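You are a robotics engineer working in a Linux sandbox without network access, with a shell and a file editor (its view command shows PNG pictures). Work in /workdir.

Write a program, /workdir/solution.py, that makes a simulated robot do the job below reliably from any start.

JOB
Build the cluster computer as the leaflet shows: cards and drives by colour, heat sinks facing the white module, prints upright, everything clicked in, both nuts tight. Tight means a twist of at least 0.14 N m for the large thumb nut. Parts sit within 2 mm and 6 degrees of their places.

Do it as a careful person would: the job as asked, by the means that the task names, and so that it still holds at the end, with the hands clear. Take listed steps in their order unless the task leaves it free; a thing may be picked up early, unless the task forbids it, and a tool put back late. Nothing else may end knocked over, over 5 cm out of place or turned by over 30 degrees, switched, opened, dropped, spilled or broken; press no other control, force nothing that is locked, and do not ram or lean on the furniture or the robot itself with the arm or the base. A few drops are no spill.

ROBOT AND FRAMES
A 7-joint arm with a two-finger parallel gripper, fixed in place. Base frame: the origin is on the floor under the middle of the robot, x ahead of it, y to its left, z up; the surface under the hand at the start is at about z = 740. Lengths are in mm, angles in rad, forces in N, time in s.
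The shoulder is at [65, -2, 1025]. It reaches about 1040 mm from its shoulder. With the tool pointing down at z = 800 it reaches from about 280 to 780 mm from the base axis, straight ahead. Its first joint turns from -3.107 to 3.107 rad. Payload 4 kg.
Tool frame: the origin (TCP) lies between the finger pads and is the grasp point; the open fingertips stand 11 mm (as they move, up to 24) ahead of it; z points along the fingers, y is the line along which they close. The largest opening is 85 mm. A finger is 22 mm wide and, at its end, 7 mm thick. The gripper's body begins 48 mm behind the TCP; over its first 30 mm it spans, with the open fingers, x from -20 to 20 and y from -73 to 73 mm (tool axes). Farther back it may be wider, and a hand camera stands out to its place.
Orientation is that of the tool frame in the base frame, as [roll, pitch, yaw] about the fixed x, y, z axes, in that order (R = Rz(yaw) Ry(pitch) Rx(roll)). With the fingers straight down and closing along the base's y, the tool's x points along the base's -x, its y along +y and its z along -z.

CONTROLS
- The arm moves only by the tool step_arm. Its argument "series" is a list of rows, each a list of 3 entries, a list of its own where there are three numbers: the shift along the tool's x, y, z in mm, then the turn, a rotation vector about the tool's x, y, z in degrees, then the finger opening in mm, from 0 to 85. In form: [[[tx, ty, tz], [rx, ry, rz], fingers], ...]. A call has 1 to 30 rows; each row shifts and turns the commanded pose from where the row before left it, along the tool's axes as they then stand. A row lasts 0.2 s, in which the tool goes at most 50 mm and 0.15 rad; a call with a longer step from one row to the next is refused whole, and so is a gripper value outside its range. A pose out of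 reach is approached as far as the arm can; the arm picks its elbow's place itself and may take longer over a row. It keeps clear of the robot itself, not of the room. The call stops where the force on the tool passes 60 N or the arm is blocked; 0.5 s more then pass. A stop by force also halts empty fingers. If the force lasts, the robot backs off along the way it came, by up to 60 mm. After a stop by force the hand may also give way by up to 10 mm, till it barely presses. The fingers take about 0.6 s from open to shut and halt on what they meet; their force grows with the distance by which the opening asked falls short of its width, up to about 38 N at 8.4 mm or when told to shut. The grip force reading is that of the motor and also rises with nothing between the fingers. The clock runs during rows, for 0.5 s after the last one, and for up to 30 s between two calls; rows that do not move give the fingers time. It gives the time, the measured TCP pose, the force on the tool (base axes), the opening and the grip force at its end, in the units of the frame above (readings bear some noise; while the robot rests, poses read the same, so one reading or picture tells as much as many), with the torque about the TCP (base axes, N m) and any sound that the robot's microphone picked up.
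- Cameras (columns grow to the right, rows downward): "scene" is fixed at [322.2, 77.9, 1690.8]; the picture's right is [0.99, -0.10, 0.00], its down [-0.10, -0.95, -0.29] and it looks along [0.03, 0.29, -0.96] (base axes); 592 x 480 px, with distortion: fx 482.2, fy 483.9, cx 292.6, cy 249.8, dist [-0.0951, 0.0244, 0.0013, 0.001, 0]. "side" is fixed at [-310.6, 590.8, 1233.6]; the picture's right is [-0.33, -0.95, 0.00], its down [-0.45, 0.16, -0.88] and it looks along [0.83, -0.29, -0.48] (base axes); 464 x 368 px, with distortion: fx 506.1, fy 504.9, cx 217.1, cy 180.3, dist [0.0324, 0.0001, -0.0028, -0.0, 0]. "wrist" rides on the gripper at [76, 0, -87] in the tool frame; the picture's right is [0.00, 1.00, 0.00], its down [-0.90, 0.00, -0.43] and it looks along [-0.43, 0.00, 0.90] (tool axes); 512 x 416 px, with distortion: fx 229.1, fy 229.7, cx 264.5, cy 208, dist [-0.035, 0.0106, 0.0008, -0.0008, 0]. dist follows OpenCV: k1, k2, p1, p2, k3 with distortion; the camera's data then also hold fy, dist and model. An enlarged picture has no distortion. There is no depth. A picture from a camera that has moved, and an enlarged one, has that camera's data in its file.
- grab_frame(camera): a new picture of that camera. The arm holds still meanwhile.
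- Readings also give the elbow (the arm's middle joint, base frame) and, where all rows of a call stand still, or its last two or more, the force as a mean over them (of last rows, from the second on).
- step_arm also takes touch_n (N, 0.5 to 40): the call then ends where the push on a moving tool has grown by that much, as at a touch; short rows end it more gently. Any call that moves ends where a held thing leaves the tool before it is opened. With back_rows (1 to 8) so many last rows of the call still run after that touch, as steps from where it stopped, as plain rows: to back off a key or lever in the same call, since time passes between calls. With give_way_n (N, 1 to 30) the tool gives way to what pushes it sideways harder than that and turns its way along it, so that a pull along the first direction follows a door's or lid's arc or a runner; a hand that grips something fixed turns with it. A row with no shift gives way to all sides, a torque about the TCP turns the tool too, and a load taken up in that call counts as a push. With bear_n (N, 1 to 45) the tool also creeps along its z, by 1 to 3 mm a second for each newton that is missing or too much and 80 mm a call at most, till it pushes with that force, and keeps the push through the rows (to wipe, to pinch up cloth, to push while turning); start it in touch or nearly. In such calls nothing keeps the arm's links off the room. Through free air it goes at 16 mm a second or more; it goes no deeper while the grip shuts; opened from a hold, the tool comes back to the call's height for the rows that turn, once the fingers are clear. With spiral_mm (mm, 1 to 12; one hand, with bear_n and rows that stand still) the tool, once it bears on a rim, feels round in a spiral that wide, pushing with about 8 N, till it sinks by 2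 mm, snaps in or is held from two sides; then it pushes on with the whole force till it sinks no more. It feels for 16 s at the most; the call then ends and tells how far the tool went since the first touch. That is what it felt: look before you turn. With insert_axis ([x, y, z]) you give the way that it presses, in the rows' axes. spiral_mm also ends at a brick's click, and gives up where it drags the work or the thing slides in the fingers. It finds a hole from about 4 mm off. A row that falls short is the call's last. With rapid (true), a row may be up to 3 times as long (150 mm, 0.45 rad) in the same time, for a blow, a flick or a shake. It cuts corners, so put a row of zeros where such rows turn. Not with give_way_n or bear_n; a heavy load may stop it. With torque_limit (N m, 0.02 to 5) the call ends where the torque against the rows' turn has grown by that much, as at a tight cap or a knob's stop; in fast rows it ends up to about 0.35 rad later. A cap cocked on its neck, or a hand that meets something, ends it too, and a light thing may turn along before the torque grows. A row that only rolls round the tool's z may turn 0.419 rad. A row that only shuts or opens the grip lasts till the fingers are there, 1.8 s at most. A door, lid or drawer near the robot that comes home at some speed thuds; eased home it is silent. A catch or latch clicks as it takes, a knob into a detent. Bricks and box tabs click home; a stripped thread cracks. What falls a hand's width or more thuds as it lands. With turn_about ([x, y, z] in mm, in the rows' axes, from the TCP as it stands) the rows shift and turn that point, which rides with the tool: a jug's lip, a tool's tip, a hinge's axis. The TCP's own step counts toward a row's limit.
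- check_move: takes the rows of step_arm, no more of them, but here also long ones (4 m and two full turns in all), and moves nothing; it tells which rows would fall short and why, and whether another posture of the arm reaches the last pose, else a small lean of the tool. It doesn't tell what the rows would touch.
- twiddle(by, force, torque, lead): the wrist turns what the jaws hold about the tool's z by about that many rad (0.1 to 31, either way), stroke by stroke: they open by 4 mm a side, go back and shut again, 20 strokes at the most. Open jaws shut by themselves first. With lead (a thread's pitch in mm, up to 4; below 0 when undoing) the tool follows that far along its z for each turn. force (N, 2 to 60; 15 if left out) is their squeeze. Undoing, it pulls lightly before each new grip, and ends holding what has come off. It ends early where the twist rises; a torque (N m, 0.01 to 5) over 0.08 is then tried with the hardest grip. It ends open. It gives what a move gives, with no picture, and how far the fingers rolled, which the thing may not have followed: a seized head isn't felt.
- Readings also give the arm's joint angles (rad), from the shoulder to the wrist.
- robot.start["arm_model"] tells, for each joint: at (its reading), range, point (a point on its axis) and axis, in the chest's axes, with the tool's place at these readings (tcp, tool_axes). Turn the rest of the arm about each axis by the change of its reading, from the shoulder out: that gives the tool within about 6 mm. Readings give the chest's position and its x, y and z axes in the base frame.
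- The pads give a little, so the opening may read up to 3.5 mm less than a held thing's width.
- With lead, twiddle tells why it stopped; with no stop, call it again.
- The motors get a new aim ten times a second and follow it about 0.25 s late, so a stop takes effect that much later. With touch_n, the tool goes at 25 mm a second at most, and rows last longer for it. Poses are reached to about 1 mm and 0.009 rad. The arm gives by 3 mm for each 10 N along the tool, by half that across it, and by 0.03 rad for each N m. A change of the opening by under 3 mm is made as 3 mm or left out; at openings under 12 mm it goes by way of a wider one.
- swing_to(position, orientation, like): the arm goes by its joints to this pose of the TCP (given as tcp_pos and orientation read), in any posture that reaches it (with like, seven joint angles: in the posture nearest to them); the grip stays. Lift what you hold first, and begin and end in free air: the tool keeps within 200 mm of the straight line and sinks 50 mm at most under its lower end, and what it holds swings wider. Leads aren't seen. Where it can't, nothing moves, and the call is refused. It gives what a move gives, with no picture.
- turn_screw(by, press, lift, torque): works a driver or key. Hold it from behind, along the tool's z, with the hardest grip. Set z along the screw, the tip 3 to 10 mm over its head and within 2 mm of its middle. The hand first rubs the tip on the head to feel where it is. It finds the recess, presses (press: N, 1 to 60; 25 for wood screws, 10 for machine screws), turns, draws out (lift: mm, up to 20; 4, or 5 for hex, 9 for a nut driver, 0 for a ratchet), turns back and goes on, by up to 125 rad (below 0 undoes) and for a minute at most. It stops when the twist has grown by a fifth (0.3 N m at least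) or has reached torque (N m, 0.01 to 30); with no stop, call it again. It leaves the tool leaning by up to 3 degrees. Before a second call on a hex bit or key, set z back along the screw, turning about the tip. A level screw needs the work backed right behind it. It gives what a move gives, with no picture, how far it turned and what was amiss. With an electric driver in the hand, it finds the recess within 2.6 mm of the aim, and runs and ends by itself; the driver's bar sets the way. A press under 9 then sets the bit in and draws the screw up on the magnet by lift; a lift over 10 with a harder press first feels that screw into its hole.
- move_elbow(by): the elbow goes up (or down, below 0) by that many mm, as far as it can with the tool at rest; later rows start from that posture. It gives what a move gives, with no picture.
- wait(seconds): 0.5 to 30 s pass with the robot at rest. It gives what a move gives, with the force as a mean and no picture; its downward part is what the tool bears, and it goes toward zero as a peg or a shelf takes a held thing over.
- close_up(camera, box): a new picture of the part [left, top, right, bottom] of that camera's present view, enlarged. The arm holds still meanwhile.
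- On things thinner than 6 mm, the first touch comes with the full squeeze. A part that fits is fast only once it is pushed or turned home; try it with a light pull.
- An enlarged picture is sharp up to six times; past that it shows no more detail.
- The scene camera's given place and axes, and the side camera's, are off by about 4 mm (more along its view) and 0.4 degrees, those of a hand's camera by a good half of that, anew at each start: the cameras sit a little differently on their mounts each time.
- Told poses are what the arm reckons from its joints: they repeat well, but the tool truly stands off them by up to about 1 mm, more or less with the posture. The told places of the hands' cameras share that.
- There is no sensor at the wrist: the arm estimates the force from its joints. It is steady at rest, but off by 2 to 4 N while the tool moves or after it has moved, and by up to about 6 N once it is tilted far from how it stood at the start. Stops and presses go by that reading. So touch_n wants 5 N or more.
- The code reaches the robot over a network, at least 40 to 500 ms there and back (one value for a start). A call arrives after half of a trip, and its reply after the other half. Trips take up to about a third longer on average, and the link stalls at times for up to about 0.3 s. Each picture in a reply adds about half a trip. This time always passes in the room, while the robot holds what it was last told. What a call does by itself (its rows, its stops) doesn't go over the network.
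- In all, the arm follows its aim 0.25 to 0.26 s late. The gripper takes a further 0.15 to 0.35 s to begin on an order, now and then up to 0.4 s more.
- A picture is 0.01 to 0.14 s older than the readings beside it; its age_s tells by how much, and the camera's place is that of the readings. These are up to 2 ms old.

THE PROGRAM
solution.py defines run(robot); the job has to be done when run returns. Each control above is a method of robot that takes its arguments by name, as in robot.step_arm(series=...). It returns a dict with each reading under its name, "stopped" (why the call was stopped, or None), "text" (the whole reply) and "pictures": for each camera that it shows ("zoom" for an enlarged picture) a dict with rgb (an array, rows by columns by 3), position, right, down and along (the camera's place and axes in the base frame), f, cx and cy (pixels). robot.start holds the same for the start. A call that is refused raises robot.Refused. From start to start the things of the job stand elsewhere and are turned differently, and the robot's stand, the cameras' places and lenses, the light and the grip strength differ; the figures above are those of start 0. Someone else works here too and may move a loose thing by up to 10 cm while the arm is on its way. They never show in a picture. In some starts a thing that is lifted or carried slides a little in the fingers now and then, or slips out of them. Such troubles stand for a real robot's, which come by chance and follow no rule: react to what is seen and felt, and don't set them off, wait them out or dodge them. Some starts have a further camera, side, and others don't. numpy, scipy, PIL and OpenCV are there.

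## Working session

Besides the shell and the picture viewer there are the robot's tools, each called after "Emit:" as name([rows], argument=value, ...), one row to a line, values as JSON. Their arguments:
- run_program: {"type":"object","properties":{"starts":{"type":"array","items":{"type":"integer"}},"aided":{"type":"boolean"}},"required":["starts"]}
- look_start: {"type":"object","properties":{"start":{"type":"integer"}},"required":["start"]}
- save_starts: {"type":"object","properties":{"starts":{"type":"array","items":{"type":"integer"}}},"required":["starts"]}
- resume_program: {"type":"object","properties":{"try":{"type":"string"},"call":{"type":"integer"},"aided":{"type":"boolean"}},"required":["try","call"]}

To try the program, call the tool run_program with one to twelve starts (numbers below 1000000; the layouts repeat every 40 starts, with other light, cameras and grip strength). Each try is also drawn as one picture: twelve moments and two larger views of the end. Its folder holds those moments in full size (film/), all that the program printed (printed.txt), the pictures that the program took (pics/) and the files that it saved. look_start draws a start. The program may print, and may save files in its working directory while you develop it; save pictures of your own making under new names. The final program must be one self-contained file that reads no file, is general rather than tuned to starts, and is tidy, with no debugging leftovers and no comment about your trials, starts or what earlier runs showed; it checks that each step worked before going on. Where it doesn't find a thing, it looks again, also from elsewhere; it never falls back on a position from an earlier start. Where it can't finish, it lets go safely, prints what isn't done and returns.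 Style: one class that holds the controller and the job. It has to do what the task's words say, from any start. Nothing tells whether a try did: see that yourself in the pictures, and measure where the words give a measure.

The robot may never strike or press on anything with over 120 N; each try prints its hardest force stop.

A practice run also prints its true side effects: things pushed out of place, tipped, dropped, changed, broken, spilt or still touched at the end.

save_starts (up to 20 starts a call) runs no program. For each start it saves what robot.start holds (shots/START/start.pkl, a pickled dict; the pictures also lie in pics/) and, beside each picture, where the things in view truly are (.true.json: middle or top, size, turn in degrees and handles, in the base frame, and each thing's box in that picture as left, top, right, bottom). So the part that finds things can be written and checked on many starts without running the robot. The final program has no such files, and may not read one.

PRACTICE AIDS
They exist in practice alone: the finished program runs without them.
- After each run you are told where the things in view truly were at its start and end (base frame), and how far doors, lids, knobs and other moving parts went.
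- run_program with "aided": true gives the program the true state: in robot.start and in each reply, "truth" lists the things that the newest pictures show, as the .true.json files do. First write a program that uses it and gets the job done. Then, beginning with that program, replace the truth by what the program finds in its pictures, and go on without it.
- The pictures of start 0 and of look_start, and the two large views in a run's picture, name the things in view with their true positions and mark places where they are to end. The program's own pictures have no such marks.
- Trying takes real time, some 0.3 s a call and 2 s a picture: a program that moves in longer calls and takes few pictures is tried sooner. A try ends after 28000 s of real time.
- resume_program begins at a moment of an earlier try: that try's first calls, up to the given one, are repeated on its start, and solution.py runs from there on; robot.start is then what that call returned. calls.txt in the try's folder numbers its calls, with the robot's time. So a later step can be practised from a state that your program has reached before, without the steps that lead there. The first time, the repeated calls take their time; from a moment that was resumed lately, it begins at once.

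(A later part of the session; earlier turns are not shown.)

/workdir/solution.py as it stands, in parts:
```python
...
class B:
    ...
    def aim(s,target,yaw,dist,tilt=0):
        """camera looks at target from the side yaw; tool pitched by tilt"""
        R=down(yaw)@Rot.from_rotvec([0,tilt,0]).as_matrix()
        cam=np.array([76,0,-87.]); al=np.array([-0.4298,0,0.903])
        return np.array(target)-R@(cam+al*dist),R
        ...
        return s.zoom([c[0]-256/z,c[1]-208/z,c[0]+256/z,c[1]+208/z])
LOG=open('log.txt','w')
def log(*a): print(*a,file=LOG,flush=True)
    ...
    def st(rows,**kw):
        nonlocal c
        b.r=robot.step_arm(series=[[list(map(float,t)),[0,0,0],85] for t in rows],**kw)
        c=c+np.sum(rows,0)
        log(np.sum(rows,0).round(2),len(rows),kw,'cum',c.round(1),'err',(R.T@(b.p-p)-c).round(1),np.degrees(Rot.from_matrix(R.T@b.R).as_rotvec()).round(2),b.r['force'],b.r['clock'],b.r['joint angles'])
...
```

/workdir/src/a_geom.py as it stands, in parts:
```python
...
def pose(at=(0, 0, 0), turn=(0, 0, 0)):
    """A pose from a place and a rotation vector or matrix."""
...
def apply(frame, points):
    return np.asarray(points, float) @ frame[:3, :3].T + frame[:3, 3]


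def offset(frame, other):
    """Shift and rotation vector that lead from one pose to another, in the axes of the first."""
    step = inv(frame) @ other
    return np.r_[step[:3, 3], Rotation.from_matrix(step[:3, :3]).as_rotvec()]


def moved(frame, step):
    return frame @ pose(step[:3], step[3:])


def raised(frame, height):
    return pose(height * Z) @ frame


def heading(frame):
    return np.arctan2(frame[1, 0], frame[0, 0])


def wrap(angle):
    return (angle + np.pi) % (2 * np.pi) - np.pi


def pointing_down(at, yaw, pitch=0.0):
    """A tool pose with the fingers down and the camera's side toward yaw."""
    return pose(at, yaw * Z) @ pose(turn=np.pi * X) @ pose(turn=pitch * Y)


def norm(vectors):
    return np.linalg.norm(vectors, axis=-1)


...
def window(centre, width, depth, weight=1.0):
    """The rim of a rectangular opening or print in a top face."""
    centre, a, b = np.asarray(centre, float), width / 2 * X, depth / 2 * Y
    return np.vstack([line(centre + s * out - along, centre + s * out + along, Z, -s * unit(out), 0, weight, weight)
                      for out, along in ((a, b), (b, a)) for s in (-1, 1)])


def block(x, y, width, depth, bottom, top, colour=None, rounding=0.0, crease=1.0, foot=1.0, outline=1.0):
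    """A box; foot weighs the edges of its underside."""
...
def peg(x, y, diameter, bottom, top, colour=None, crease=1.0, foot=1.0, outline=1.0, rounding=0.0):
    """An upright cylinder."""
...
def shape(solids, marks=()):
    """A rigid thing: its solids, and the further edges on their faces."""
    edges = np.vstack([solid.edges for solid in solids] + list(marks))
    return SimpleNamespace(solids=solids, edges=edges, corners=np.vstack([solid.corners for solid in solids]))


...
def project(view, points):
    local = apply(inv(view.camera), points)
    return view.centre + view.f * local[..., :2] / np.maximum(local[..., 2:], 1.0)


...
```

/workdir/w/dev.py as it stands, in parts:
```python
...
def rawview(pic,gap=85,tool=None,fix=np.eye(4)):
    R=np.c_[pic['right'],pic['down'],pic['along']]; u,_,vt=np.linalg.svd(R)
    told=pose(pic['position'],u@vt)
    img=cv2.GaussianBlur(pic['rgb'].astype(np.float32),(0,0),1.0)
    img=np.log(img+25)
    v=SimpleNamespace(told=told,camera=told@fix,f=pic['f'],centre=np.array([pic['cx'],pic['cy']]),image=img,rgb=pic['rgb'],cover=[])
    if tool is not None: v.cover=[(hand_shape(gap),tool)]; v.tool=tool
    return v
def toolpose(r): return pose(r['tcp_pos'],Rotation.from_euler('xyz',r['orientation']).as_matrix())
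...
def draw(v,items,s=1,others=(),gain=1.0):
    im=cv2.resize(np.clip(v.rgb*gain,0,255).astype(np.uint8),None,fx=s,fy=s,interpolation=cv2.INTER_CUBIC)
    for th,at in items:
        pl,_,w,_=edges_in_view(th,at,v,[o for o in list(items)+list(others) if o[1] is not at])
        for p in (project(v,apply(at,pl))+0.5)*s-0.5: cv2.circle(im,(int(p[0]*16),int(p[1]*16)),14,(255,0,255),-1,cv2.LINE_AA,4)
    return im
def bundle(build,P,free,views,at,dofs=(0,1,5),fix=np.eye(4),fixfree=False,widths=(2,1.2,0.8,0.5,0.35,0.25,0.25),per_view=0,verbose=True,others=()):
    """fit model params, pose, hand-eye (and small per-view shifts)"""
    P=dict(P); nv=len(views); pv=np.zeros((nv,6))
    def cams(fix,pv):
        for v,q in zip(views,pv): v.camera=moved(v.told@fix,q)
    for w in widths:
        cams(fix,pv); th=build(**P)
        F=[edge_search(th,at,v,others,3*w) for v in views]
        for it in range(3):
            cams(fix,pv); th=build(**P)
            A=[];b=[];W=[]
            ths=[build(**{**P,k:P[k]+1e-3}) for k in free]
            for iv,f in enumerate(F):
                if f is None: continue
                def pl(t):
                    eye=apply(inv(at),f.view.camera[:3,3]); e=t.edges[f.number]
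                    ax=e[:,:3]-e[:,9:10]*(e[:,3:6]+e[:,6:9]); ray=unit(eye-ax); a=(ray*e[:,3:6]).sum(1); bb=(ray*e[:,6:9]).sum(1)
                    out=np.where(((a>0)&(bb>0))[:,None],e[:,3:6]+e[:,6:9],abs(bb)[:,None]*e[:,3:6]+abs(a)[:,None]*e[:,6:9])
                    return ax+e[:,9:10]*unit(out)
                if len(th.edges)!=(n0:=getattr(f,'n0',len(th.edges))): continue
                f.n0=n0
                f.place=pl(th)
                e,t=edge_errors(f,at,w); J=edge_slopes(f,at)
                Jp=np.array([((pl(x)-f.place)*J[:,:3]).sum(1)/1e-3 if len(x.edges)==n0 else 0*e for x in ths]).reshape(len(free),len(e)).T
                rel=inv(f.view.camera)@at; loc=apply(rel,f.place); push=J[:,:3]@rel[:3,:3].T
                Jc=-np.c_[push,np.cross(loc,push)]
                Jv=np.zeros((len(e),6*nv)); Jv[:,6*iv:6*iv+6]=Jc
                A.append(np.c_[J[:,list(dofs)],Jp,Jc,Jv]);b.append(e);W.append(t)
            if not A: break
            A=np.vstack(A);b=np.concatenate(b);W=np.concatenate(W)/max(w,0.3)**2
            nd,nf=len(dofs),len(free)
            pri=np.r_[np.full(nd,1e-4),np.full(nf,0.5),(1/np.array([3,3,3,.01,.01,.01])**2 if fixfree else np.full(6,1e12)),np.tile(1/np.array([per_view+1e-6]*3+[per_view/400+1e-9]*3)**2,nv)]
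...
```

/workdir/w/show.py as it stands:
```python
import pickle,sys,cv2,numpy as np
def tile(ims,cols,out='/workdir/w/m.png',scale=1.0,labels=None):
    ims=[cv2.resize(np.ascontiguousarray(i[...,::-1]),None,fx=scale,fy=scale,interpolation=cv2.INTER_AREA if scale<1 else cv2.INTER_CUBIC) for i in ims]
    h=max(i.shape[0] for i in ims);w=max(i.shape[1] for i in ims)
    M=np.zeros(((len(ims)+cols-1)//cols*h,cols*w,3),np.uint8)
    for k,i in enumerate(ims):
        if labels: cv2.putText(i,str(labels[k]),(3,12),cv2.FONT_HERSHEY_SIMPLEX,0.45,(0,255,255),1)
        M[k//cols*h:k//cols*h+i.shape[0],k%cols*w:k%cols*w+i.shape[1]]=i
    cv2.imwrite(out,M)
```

View /workdir/w/m.png

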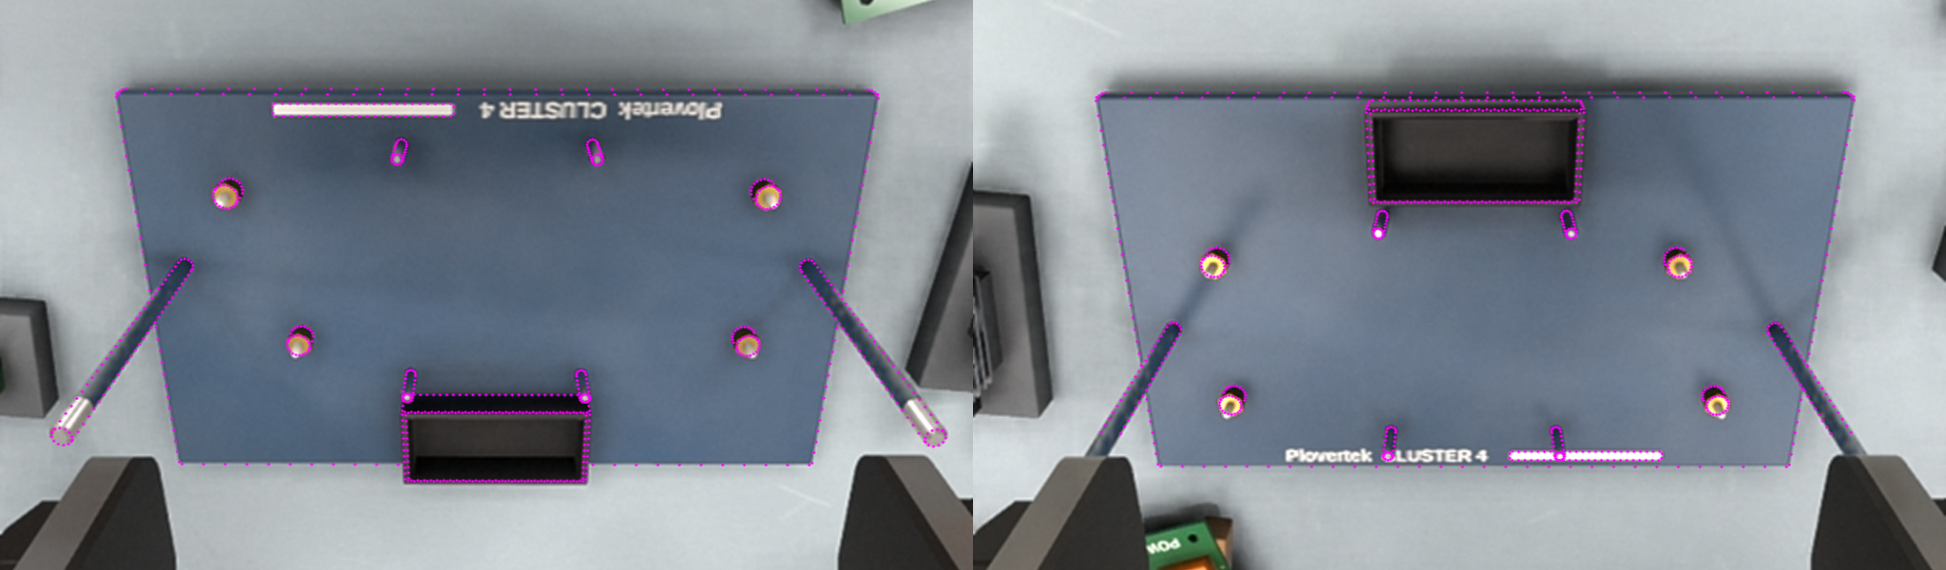

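```bash
cd /workdir; cat > w/base2.py <<'E'
import time,pickle,os
LOG=open('log.txt','w')
np.set_printoptions(suppress=True,precision=2,linewidth=200)
def log(*a): print(*a,file=LOG,flush=True)
MOUNT=pose([75.66,0,-88.0],np.array([[0,-0.903,-0.4298],[1,0,0],[0,-0.4298,0.903]])/np.array([1,1.00007,1.00007]))
class B:
    def __init__(s,robot):
        s.robot=robot; s.state=robot.start; s.aim=s.tool; s.gap=85 if s.state['finger_gap']>84 else 0; s.shots=[]
    @property
    def tool(s): return pose(s.state['tcp_pos'],Rotation.from_euler('xyz',s.state['orientation']).as_matrix())
    def rows(s,a,b,step):
        az=lambda f: np.arctan2(f[1,3],f[0,3]-60)
        ra=wrap(heading(a)-az(a)-0.12); rb=wrap(heading(b)-az(b)-0.12)
        spin=rb-ra+wrap(az(b)-az(a))
        short=wrap(heading(b)-heading(a))
        if abs(short)<0.3: spin=short
        rest=offset(pose(turn=spin*Z)@a,b)[3:]
        n=int(max(1,np.ceil(norm(b[:3,3]-a[:3,3])/step),np.ceil((abs(spin)+norm(rest))/0.14)))
        out=[];last=a
        for k in np.arange(1,n+1)/n:
            f=pose(turn=k*spin*Z)@a@pose(turn=k*rest); f[:3,3]=a[:3,3]+k*(b[:3,3]-a[:3,3])
            d=offset(last,f); out.append([d[:3].tolist(),np.degrees(d[3:]).tolist(),float(s.gap)]); last=f
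        return out
    def go(s,*goals,step=40,still=0,**kw):
        rows=[];a=s.aim
        for g in goals: rows+=s.rows(a,g,step); a=g
        rows+=[[[0,0,0],[0,0,0],float(s.gap)]]*still
        far=norm(a[:3,3]-s.aim[:3,3])
        for i in range(0,len(rows),30):
            s.state=s.robot.step_arm(series=rows[i:i+30],**kw)
            if s.state['stopped']: break
        e=offset(a,s.tool)
        if s.state['stopped'] or 'bear_n' in kw or 'give_way_n' in kw: s.aim=s.tool
        else: s.aim=moved(a,e*(0.5 if far>50 else 0.0))
        log('go',a[:3,3],'err',e*[1,1,1,57,57,57],kw,'F',s.state['force'],'gap',s.state['finger_gap'],s.state['grasp_force'],'t',s.state['clock'],s.state['stopped'] or '',extra(s.state))
    def travel(s,g,z=930,**kw):
        a=s.aim; up=lambda f: raised(f,max(0,z-f[2,3]))
        s.go(up(a),up(g),g,**kw)
    def grip(s,gap):
        s.gap=gap; s.go(still=1)
    def shot(s,points,tag='',camera='wrist',pad=1.1):
        if camera=='wrist': v=SimpleNamespace(camera=s.tool@MOUNT,f=229.1,centre=np.array([264.5,208])); size=np.array([512,416])
        else:
            p=s.cams[camera]; v=SimpleNamespace(camera=pose(p['position'],np.c_[p['right'],p['down'],p['along']]),f=p['f'],centre=np.array([p['cx'],p['cy']])); size=np.array(p['rgb'].shape[1::-1])
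        u=project(v,points); c=(u.max(0)+u.min(0))/2; h=np.maximum((u.max(0)-u.min(0))/2*pad,size/12)
        box=np.r_[np.clip(c-h,0,size-20),np.clip(c+h,20,size)]
        pic=s.robot.close_up(camera=camera,box=[int(x) for x in box])['pictures']['zoom']
        s.shots.append((tag,camera,pic,s.state)); pickle.dump(s.shots,open('shots.pkl','wb')); return pic
    def eye(s,target,yaw,dist,pitch=0,up=0):
        f=pointing_down([0,0,0],yaw,pitch)
        f[:3,3]=np.array(target)-apply(f@MOUNT,[0,-up*dist,dist]); return f
def extra(st):
    known=('clock','tcp_pos','orientation','force','wrist_torque','finger_gap','grasp_force','joint','elbow','chest')
    return ' | '.join(l for l in st['text'].split('\n') if not l.startswith(known))
def cube(c,r): return np.array(c)+r*np.array([(a,b,d) for a in(-1,1) for b in(-1,1) for d in(-1,1)])
E
cat > w/mk.sh <<'E'
#!/bin/bash
cat /workdir/src/[a-c]_*.py /workdir/w/base2.py - > /workdir/solution.py
E
w/mk.sh <<'E'
def run(robot):
    b=B(robot); b.cams=robot.start['pictures']
    r=robot.close_up(camera='wrist',box=[0,0,512,416]); log(r['text'],r['pictures']['zoom']['f'])
    d=np.radians
    ch=pose([404,372,740],d(-37)*Z)
    items=[('chassis',apply(ch,[-50,0,15]),45,200,[(-127,-.3),(-37,.2),(53,-.3)]),('chassis',apply(ch,[50,0,15]),45,200,[(-127,-.3),(143,.2),(53,-.3)]),
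     ('chassis',apply(ch,[0,45,15]),30,190,[(-127,0),(53,.35)]),('chassis',apply(ch,[90,0,90]),12,170,[(-127,-.7),(-37,-.7)]),
     ('guide',[370,590,765],45,190,[(-127,-.5),(143,-.4),(-37,0),(-127,.3)]),
     ('fan',[581,449,765],28,180,[(-127,-.6),(-37,-.5),(143,0)]),
     ('pillar',[498,515,790],42,220,[(-127,-.6),(-37,-.5)]),
     ('plate',[361,217,754],70,190,[(-127,-.5),(53,.35),(-37,0)]),
     ('back',[208,372,758],60,180,[(-110,-.4),(70,-.3),(-20,-.3),(160,.3)]),
     ('orange',[532,217,754],20,180,[(-30,-.75),(-120,-.75),(150,-.6)]),('white',[518,138,754],20,180,[(4,-.75),(-86,-.75),(94,.3)]),
     ('cards',[256,496,785],55,230,[(-42,-.6),(-132,-.6),(138,-.6),(48,.3)]),
     ('drives',[581,274,760],45,200,[(-42,-.7),(138,-.7),(-132,-.6),(48,.3)]),('nut',[573,334,745],12,180,[(-90,-.7),(143,-.7)])]
    for k,c,size,dist,vs in items:
        for yw,pitch in vs:
            g=b.eye(c,d(yw),dist,pitch,0.2)
            if g[2,3]<815: g=b.eye(c,d(yw),dist+40,pitch,0.2)
            b.travel(g,z=920,still=1)
            b.shot(cube(c,size),k)
E
python3 - <<'E'
exec(open('/workdir/solution.py').read().replace("LOG=open('log.txt','w')",""))
b=B.__new__(B)
for p in (-.7,0,.35): 
    g=b.eye([0,0,0],0,180,p,0.2); print(p,g[:3,3],(g@MOUNT)[:3,3],g[:3,2])
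E
```

```text
-0.7 [34.42  0.   88.68] [148.98   0.   107.25] [-0.64 -0.   -0.76]
0 [-30.81   0.    90.  ] [ 44.85   0.   178.  ] [ 0. -0. -1.]
0.35 [-59.8    0.    73.98] [-18.9    0.   182.59] [ 0.34 -0.   -0.94]
```

Emit:
run_program(starts=[0])

```text
start 0: the program ran to its end; ended at 185 s after 99 calls; force stops 0; side effects: none; picture: runs/007_start0/film.png
truly, at the start (base frame, mm): cluster chassis middle [410.0, 380.0, 789.0], turned -37.0 degrees; cream card guide middle [370.0, 590.0, 760.0], turned -34.0 degrees; cream card guide middle [417.0, 625.0, 760.0], turned -53.0 degrees; cooling fan middle [581.0, 449.0, 765.0], turned 153.0 degrees; silver pillar middle [480.0, 526.0, 785.0], turned -31.0 degrees; silver pillar middle [517.0, 504.0, 785.0], turned -31.0 degrees; black top plate middle [361.0, 217.0, 754.0], turned -39.0 degrees; green backplane middle [208.0, 372.0, 758.0], turned 160.0 degrees; orange power module middle [532.0, 217.0, 754.0], turned 60.0 degrees; white network module middle [518.0, 138.0, 754.0], turned 94.0 degrees; red compute card middle [268.0, 486.0, 782.0], turned -42.0 degrees; red flash drive middle [569.0, 284.0, 763.0], turned -42.0 degrees; yellow compute card middle [223.0, 527.0, 782.0], turned -42.0 degrees; yellow flash drive middle [617.0, 242.0, 763.0], turned -42.0 degrees; green compute card middle [290.0, 466.0, 782.0], turned -42.0 degrees; green flash drive middle [545.0, 306.0, 763.0], turned -42.0 degrees
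truly, at the end (base frame, mm): cluster chassis middle [410.0, 380.0, 789.0], turned -37.0 degrees; cream card guide middle [370.0, 590.0, 760.0], turned -34.0 degrees; cream card guide middle [417.0, 625.0, 760.0], turned -53.0 degrees; cooling fan middle [581.0, 449.0, 765.0], turned 153.0 degrees; silver pillar middle [480.0, 526.0, 785.0], turned -31.0 degrees; silver pillar middle [517.0, 504.0, 785.0], turned -31.0 degrees; black top plate middle [361.0, 217.0, 754.0], turned -39.0 degrees; green backplane middle [208.0, 372.0, 758.0], turned 160.0 degrees; orange power module middle [532.0, 217.0, 754.0], turned 60.0 degrees; white network module middle [518.0, 138.0, 754.0], turned 94.0 degrees; red compute card middle [268.0, 486.0, 782.0], turned -42.0 degrees; red flash drive middle [569.0, 284.0, 763.0], turned -42.0 degrees; yellow compute card middle [223.0, 527.0, 782.0], turned -42.0 degrees; yellow flash drive middle [617.0, 242.0, 763.0], turned -42.0 degrees; green compute card middle [290.0, 466.0, 782.0], turned -42.0 degrees; green flash drive middle [545.0, 306.0, 763.0], turned -42.0 degrees
```

```bash
cd /workdir; D=$(ls -d runs/* | tail -1); echo $D; head -1 $D/log.txt; grep -v "85.2 0.[0-9] t [0-9.]*  $" $D/log.txt | cut -c1-250 | tail -n +2| head; python3 - <<E
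exec(open('/workdir/w/dev.py').read())
S=pickle.load(open('$D/shots.pkl','rb'))
L=[i for i,s in enumerate(S) if s[0] in('orange','white','cards','drives','nut')]
tile([S[i][2]['rgb'][::-1,::-1] for i in L],4,'w/m.png',0.9,L)
L=[7,8,9,10,11,14,15,17,19,22,23,24]
tile([S[i][2]['rgb'][::-1,::-1] for i in L],4,'w/m2.png',0.9,L)
print([(i,s[0]) for i,s in enumerate(S)])
E
```

```text
runs/007_start0
0.97 times; it has an f, cx and cy of its own 222.6
go [394.46 359.34 839.12] err [ 0.1  -0.08 -0.26  0.15 -0.06 -0.16] {} F [-0.1, 1.6, -0.9] gap 85.2 0.1 t 52.6  mean force: [-0.06, 1.48, -0.88]
go [356.13 571.6  866.24] err [  72.76 -236.91 -101.93  -70.66   -5.23 -108.78] {} F [0.0, 0.8, 1.3] gap 85.2 0.0 t 68.0  out of reach, approached as far as the arm can: row 1 (row 1: joint 6 at its end (1 is at the shoulder); short by 6.0 mm and 0.1
go [347.39 607.04 864.89] err [277.17  -1.59 -49.81  -6.92  -0.41  58.58] {} F [-1.9, 0.3, 0.1] gap 85.2 0.1 t 74.2  out of reach, approached as far as the arm can: row 18 (row 18: joint 4 at its end (1 is at the shoulder); short by 7.0 mm and 0.087 
go [593.87 439.3  858.75] err [ 24.63 -50.86 -85.3   19.75  -9.45  23.81] {} F [0.2, -1.2, -0.4] gap 85.2 0.1 t 84.7  out of reach, approached as far as the arm can: row 3 (row 3: joint 4 at its end (1 is at the shoulder); short by 1.0 mm and 0.07 ra
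go [464.33 470.31 908.69] err [-106.21 -197.59    1.53  -32.28   -6.62  -49.05] {} F [-0.4, -0.9, -1.4] gap 85.2 0.0 t 88.8  out of reach, approached as far as the arm can: row 2 (row 2: joint 4 at its end (1 is at the shoulder); short by 11.0 mm and
go [533.   488.63 913.69] err [ 108.12  -31.53 -120.27   20.27   -9.39   23.04] {} F [-1.1, -1.3, 0.8] gap 85.2 0.0 t 89.9  out of reach, approached as far as the arm can: row 2 (row 2: joint 4 at its end (1 is at the shoulder); short by 5.0 mm and 0
go [338.39 234.04 853.89] err [ 10.4   37.04 -68.61  16.01  15.87 -78.15] {} F [-0.5, 0.4, -2.0] gap 85.2 0.0 t 107.1  out of reach, approached as far as the arm can: row 3 (row 3: joint 5, 7 at its end (1 is at the shoulder); short by 3.0 mm and 0.0
go [205.72 365.73 852.89] err [  98.82  -18.57 -129.4    12.91   -1.21   15.85] {} F [0.3, -0.3, -0.8] gap 85.2 0.2 t 114.8  out of reach, approached as far as the arm can: row 1 (row 1: joint 4 at its end (1 is at the shoulder); short by 3.0 mm and 
go [207.03 369.34 853.08] err [-105.54   22.46  -80.63   -3.83   -0.53   -4.27] {} F [0.1, 1.1, 0.2] gap 85.2 0.1 t 120.0  out of reach, approached as far as the arm can: row 23 (row 23: joint 5, 7 at its end (1 is at the shoulder); short by 3.0 mm a
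go [205.34 372.97 853.08] err [ -10.95   79.08 -124.02  -29.98    1.55  -89.34] {} F [-0.1, 0.2, 0.4] gap 85.2 0.2 t 121.1  out of reach, approached as far as the arm can: row 2 (row 2: joint 5, 7 at its end (1 is at the shoulder); short by 4.0 mm an
[(0, 'chassis'), (1, 'chassis'), (2, 'chassis'), (3, 'chassis'), (4, 'chassis'), (5, 'chassis'), (6, 'chassis'), (7, 'chassis'), (8, 'chassis'), (9, 'chassis'), (10, 'guide'), (11, 'guide'), (12, 'guide'), (13, 'guide'), (14, 'fan'), (15, 'fan'), (16, 'fan'), (17, 'pillar'), (18, 'pillar'), (19, 'plate'), (20, 'plate'), (21, 'plate'), (22, 'back'), (23, 'back'), (24, 'back'), (25, 'back'), (26, 'orange'), (27, 'orange'), (28, 'orange'), (29, 'white'), (30, 'white'), (31, 'white'), (32, 'cards'), (33, 'cards'), (34, 'cards'), (35, 'cards'), (36, 'drives'), (37, 'drives'), (38, 'drives'), (39, 'drives'), (40, 'nut'), (41, 'nut')]
```

View /workdir/w/m.png

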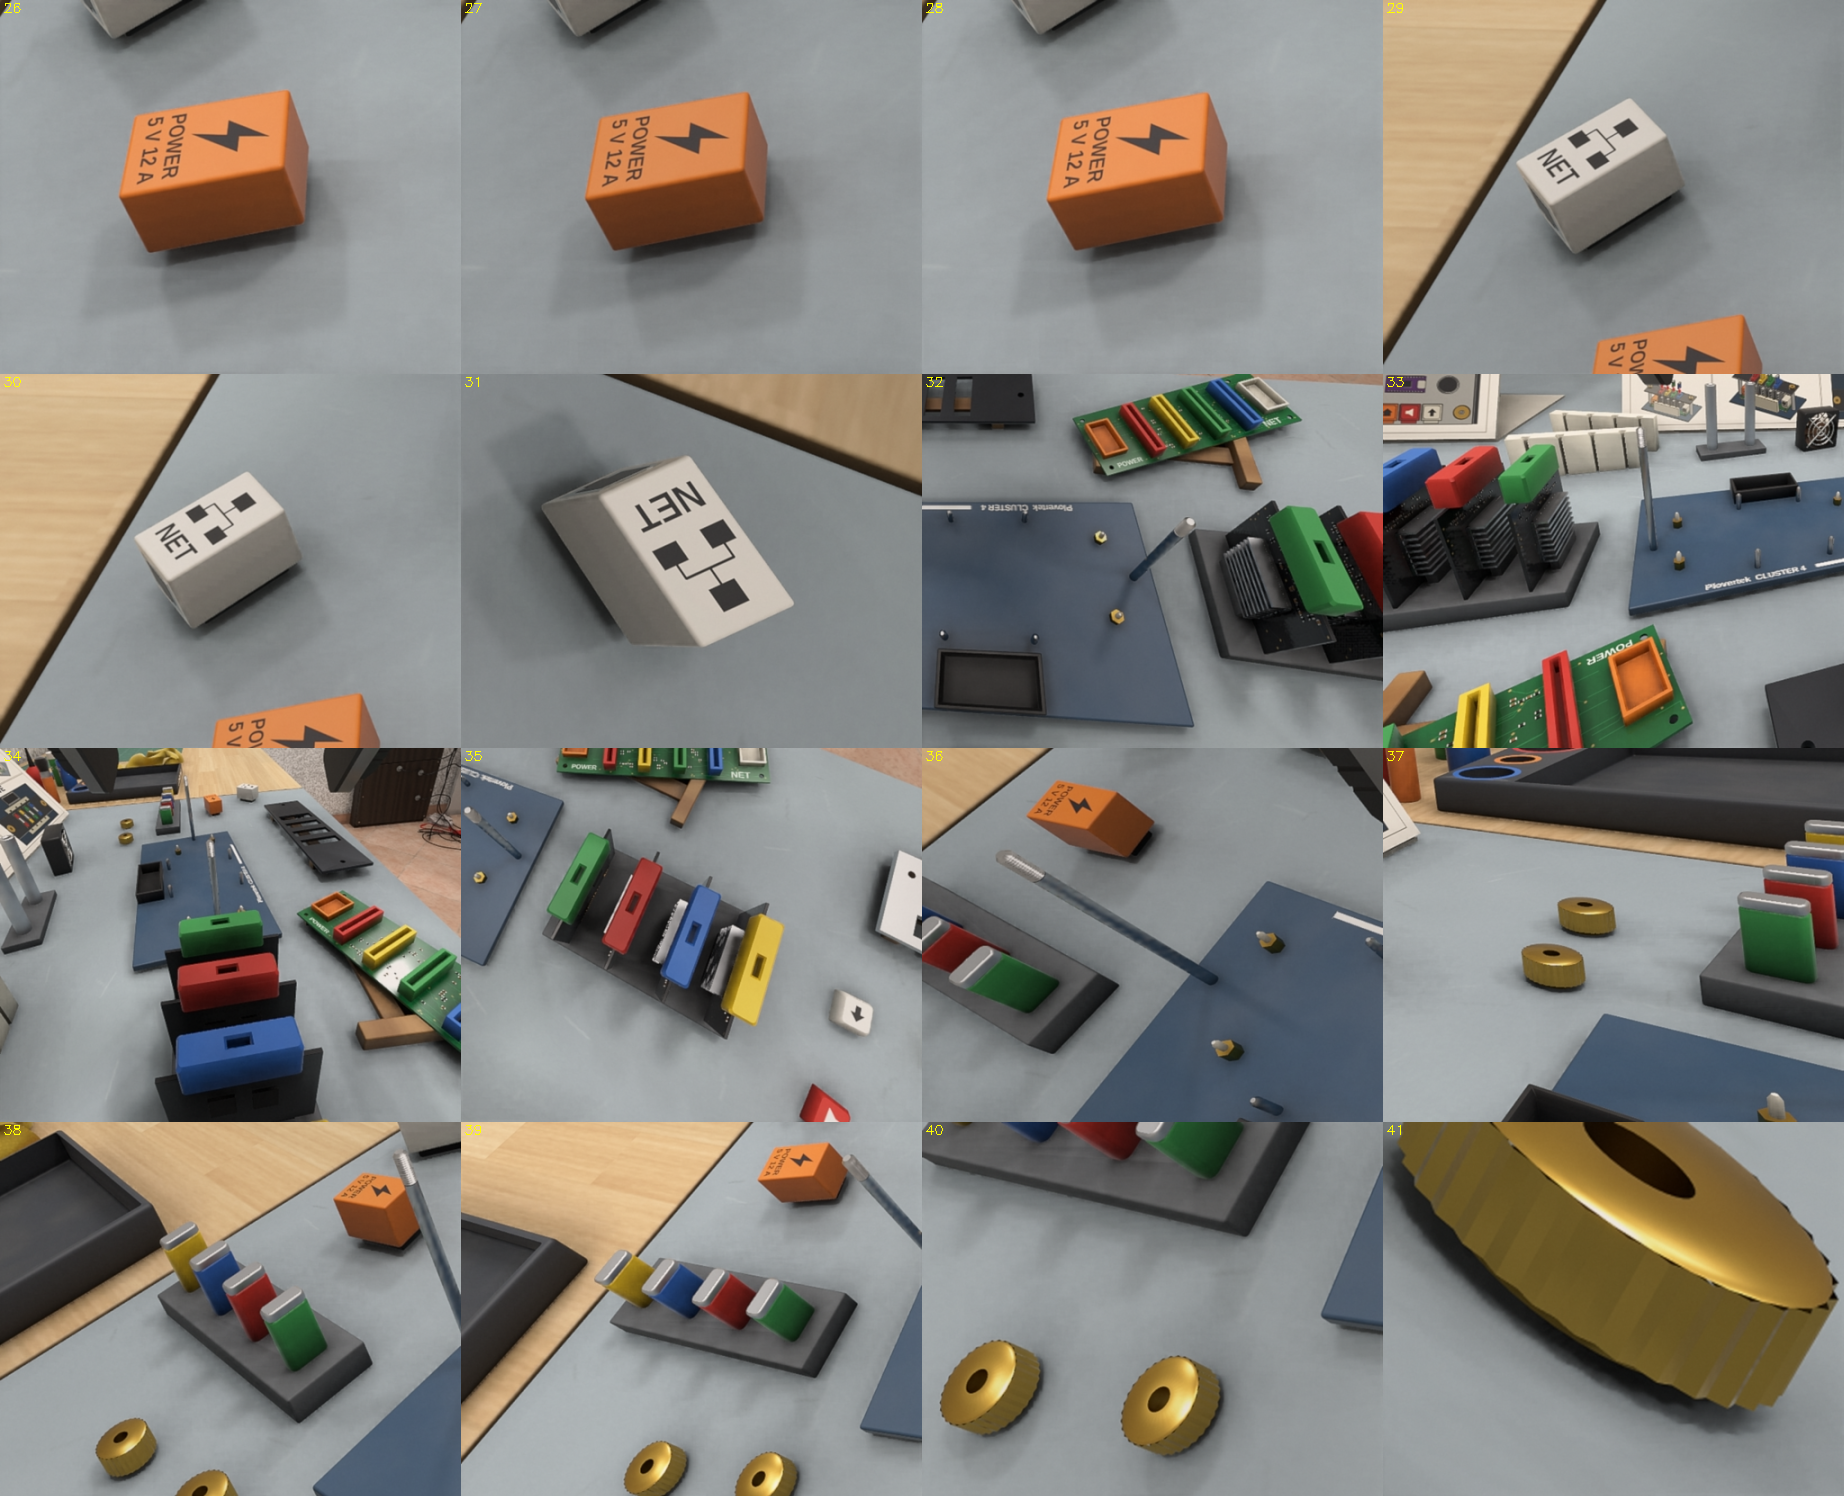

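View /workdir/w/m2.png

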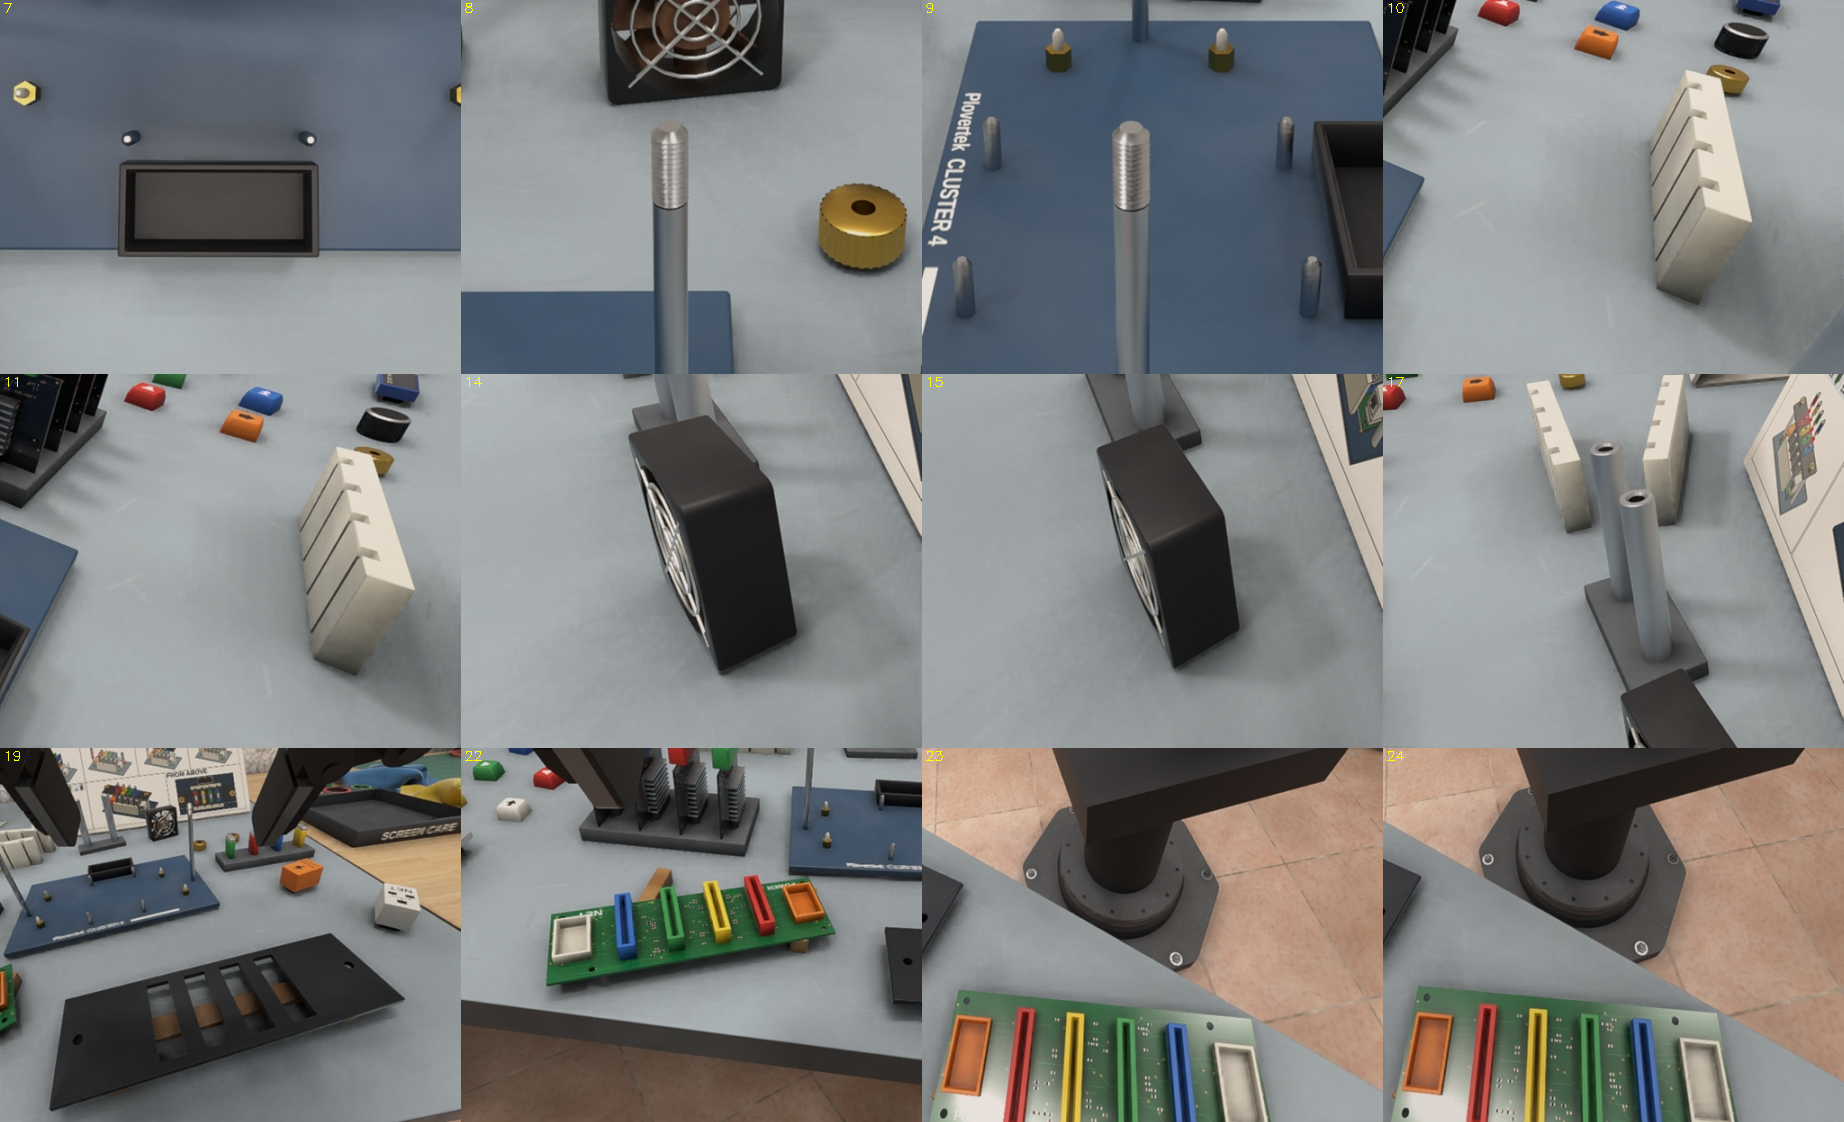

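```bash
cd /workdir
cat > w/data.py <<'E'
exec(open('/workdir/w/dev.py').read())
import inspect
def defaults(f): return {k:float(v.default) for k,v in inspect.signature(f).parameters.items() if not isinstance(v.default,str)}
S5=pickle.load(open('/workdir/runs/005_start0/shots.pkl','rb')); S7=pickle.load(open('/workdir/runs/007_start0/shots.pkl','rb'))
V5=[rawview(s[2],85,toolpose(s[3])) for s in S5]; V7=[rawview(s[2],85,toolpose(s[3])) for s in S7]
E
cat > w/m_chassis.py <<'E'
def chassis(W=204,D=120,H=10,y0=10,rx=90,rd=4.6,rh=98,td=5,tl=86,sx=74,sy=23,sk=58,sh=16,sd=6.6,px=26,py=36,ph=24,pd=3,fy=56,fw=56.6,fd=26.6,fh=20,fiw=53,fid=23,bx=36,by=-45.7,bw=48.6,bd=3,x0=0,r=0.8,b0=3,qd=3,qh=21):
    S=[block(x0,y0,W,D,b0,H,'navy',rounding=r,foot=0.3,crease=0.5),block(0,fy,fw,fd,H,fh,'black',crease=0.3)]
    for s in(-1,1):
        S+=[peg(s*rx,0,rd,H,tl,crease=0),peg(s*rx,0,td,tl,rh,rounding=1.2,crease=0,foot=0)]
        for t in(-1,1): S.append(peg(s*px,t*py,pd,H,ph,rounding=1,crease=0))
    for x,y in((-sx,-sy),(-sx,sy),(sx,-sy),(sk,sy)): S+=[peg(x,y,sd,H,sh),peg(x,y,qd,sh,qh,rounding=1.2,crease=0)]
    return shape(S,[window([bx,by,H],bw,bd),window([0,fy,fh],fiw,fid,0.5)])
E
cat > w/t1.py <<'E'
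exec(open('/workdir/w/data.py').read()); exec(open('/workdir/w/m_chassis.py').read())
vs=[V5[i] for i in (0,11,22,32)]+V7[:10]+[V7[i] for i in (32,36)]
P=defaults(chassis)
at=pose([404.2,372.9,740.9],np.radians(-37.02)*Z)
fix=pose([-1.74,-.24,.07],np.radians([-.1,-.11,.03]))
P,at,fix,pv=bundle(chassis,P,[],vs,at,(0,1,2,5),fix,True,(2,1.5,1,.7,.5),per_view=0.1)
P,at,fix,pv=bundle(chassis,P,[k for k in P if k not in('rx','H','r')],vs,at,(0,1,2,5),fix,True,(1,.7,.5,.4,.3,.3,.2,.2),per_view=0.3)
print(pv[:,:3].std(0),pv[:,3:].std(0)*57)
pickle.dump((at,fix),open('w/fix0.pkl','wb'))
tile([draw(v,[(chassis(**P),at)],2,gain=1.5)[100:800] for v in (V7[9],V7[7])],2,scale=0.9)
# same with tool-derived camera
for v in vs: v.told=v.tool@pose([75.66,0,-88.0],np.array([[0,-0.903,-0.4298],[1,0,0],[0,-0.4298,0.903]])/1.00005)
P,at,fix,pv=bundle(chassis,P,[],vs,at,(0,1,2,5),fix,True,(1.5,1,.7,.5,.4,.3,.3,.2,.2),per_view=0.3)
print(pv[:,:3].std(0),pv[:,3:].std(0)*57)
E
python3 w/t1.py
```

```text
at [404.21 373.04 740.22] [  0.     0.   -37.14] rms 0.316 trust 0.7

fix [-1.59 -0.69  2.1  -0.13 -0.15  0.15]Traceback (most recent call last):
  File "/workdir/w/t1.py", line 7, in <module>
    P,at,fix,pv=bundle(chassis,P,[k for k in P if k not in('rx','H','r')],vs,at,(0,1,2,5),fix,True,(1,.7,.5,.4,.3,.3,.2,.2),per_view=0.3)
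                ~~~~~~^^^^^^^^^^^^^^^^^^^^^^^^^^^^^^^^^^^^^^^^^^^^^^^^^^^^^^^^^^^^^^^^^^^^^^^^^^^^^^^^^^^^^^^^^^^^^^^^^^^^^^^^^^^^^^^^^^^
  File "<string>", line 72, in bundle
TypeError: can't multiply sequence by non-int of type 'list'
```

View /workdir/w/m.png

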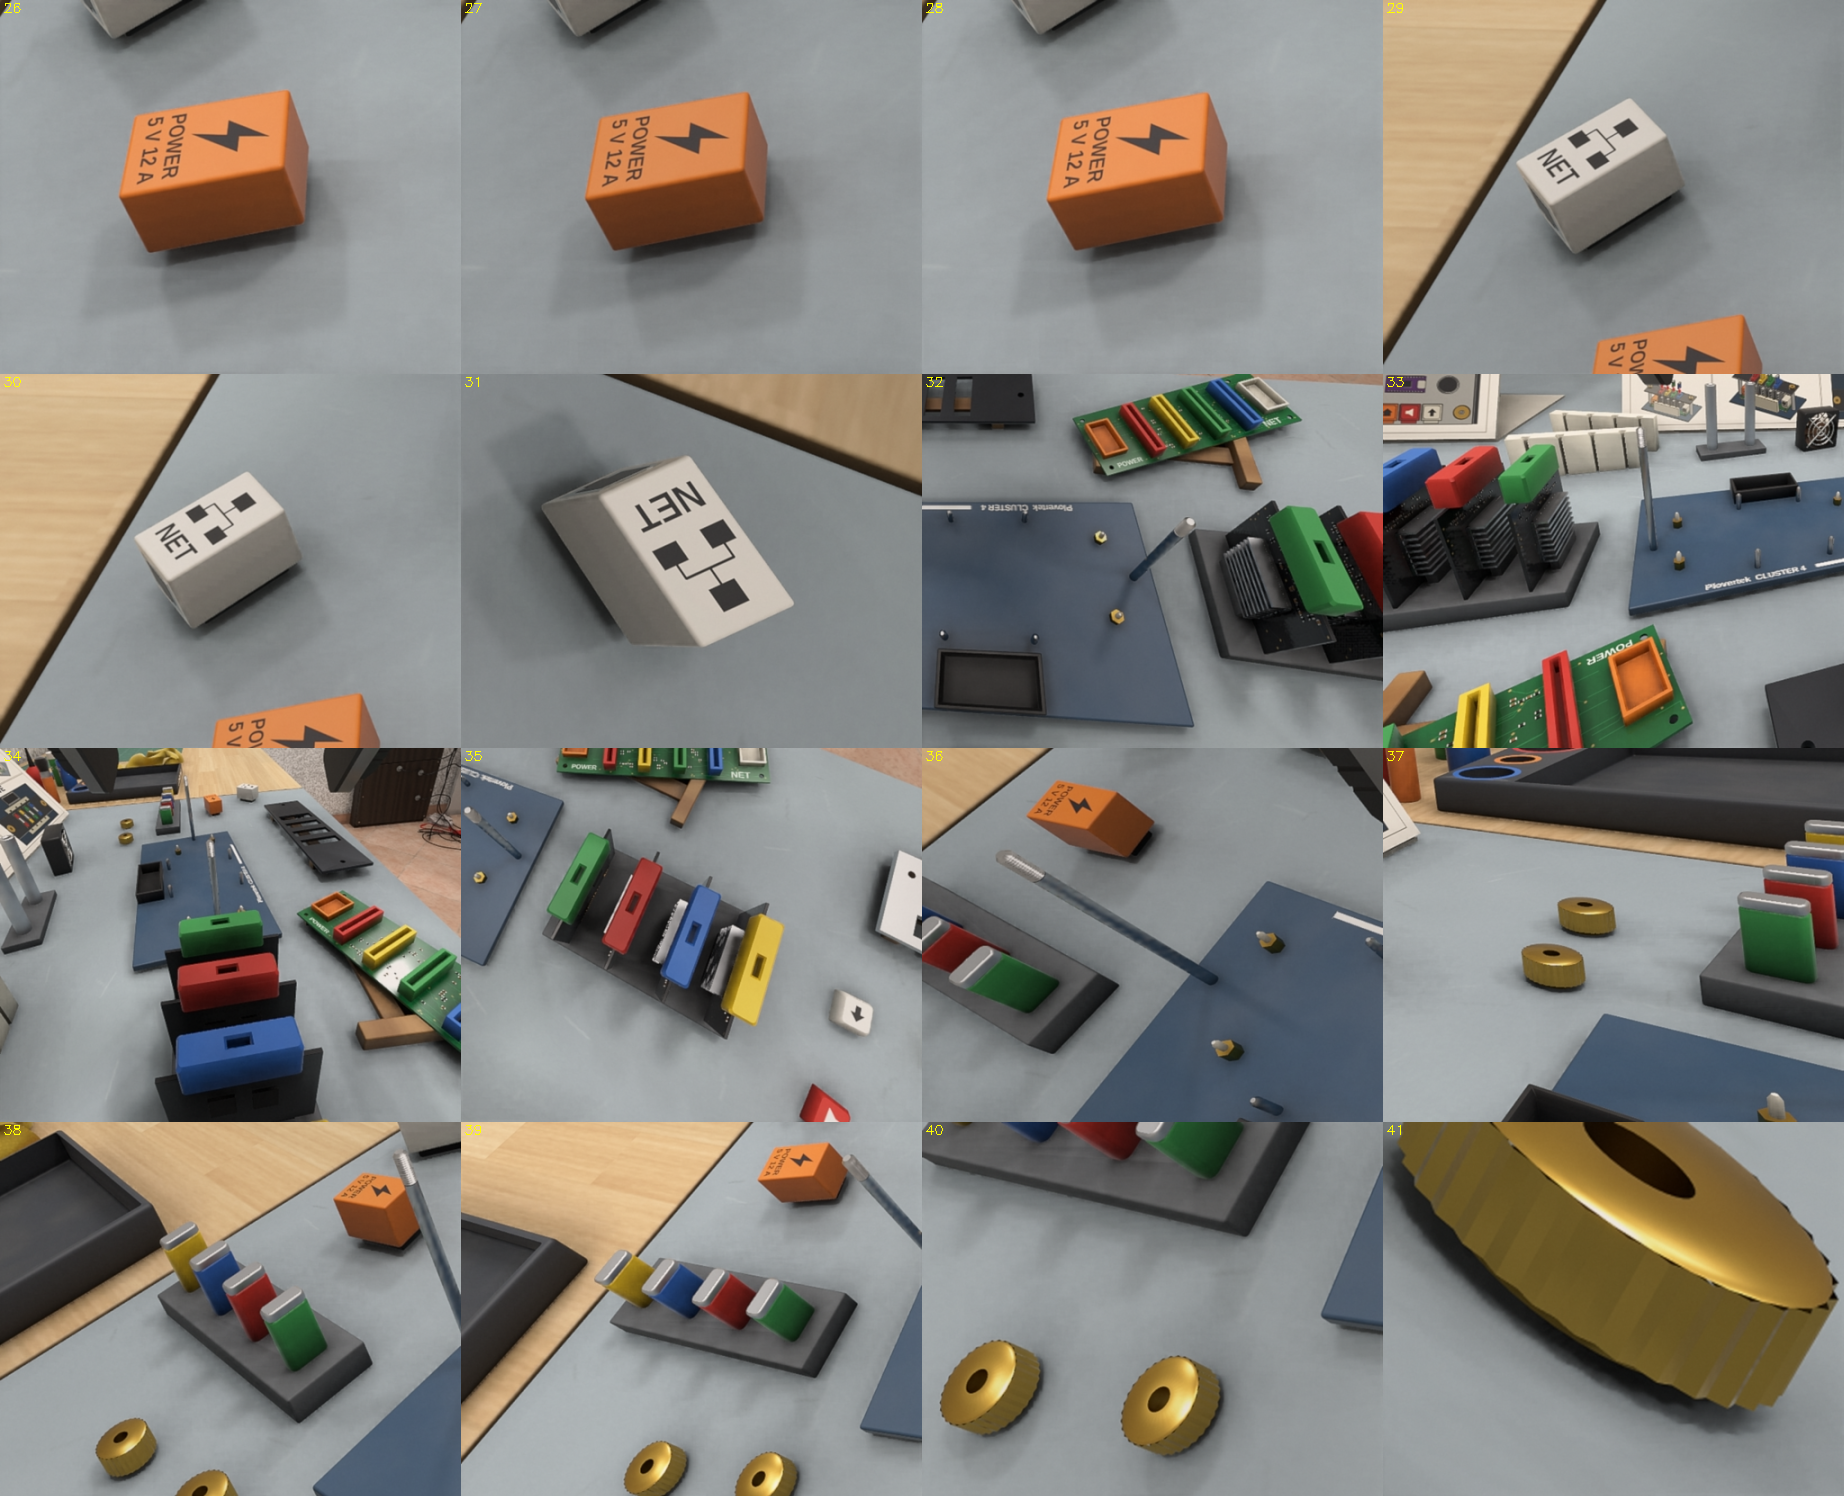

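```bash
cd /workdir; python3 - <<'E'
s=open('w/dev.py').read()
s=s.replace("""            cams(fix,pv); th=build(**P)
            A=[]""","""            cams(fix,pv); n00=len(th.edges); th=build(**P)
            if len(th.edges)!=n00: break
            A=[]""")
s=s.replace("ths=[build(**{**P,k:P[k]+1e-3}) for k in free]","ths=[build(**{**P,k:P[k]+1e-3}) for k in free] if it==0 else ths; th0=th if it==0 else th0")
s=s.replace("((pl(x)-f.place)*J[:,:3])","((pl(x)-p0)*J[:,:3])").replace("f.place=pl(th)\n","f.place=pl(th); p0=pl(th0)\n")
open('w/dev.py','w').write(s)
E
time python3 w/t1.py
```

```text
at [404.21 373.04 740.22] [  0.     0.   -37.14] rms 0.316 trust 0.7

fix [-1.59 -0.69  2.1  -0.13 -0.15  0.15]
at [404.23 373.03 739.81] [  0.     0.   -37.16] rms 0.241 trust 0.68
W=203.83 D=119.74 y0=9.94 rd=4.39 rh=98.55 td=4.96 tl=90.58 sx=74.14 sy=23.07 sk=58.10 sh=15.78 sd=6.64 px=25.95 py=36.01 ph=23.05 pd=3.83 fy=56.33 fw=56.96 fd=25.44 fh=20.93 fiw=52.99 fid=23.77 bx=35.89 by=-45.51 bw=48.56 bd=3.33 x0=-0.04 b0=3.62 qd=2.67 qh=22.21
fix [-1.63 -0.42  2.47 -0.02 -0.15  0.17]
[0.12 0.15 0.29] [0.03 0.04 0.04]
at [404.11 372.27 738.68] [  0.     0.   -37.14] rms 0.241 trust 0.68

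fix [-1.72 -0.92  3.43 -0.04 -0.15  0.16]
[0.18 0.14 0.37] [0.03 0.04 0.05]
real	0m9.186s
user	0m12.436s
sys	0m0.647s
```

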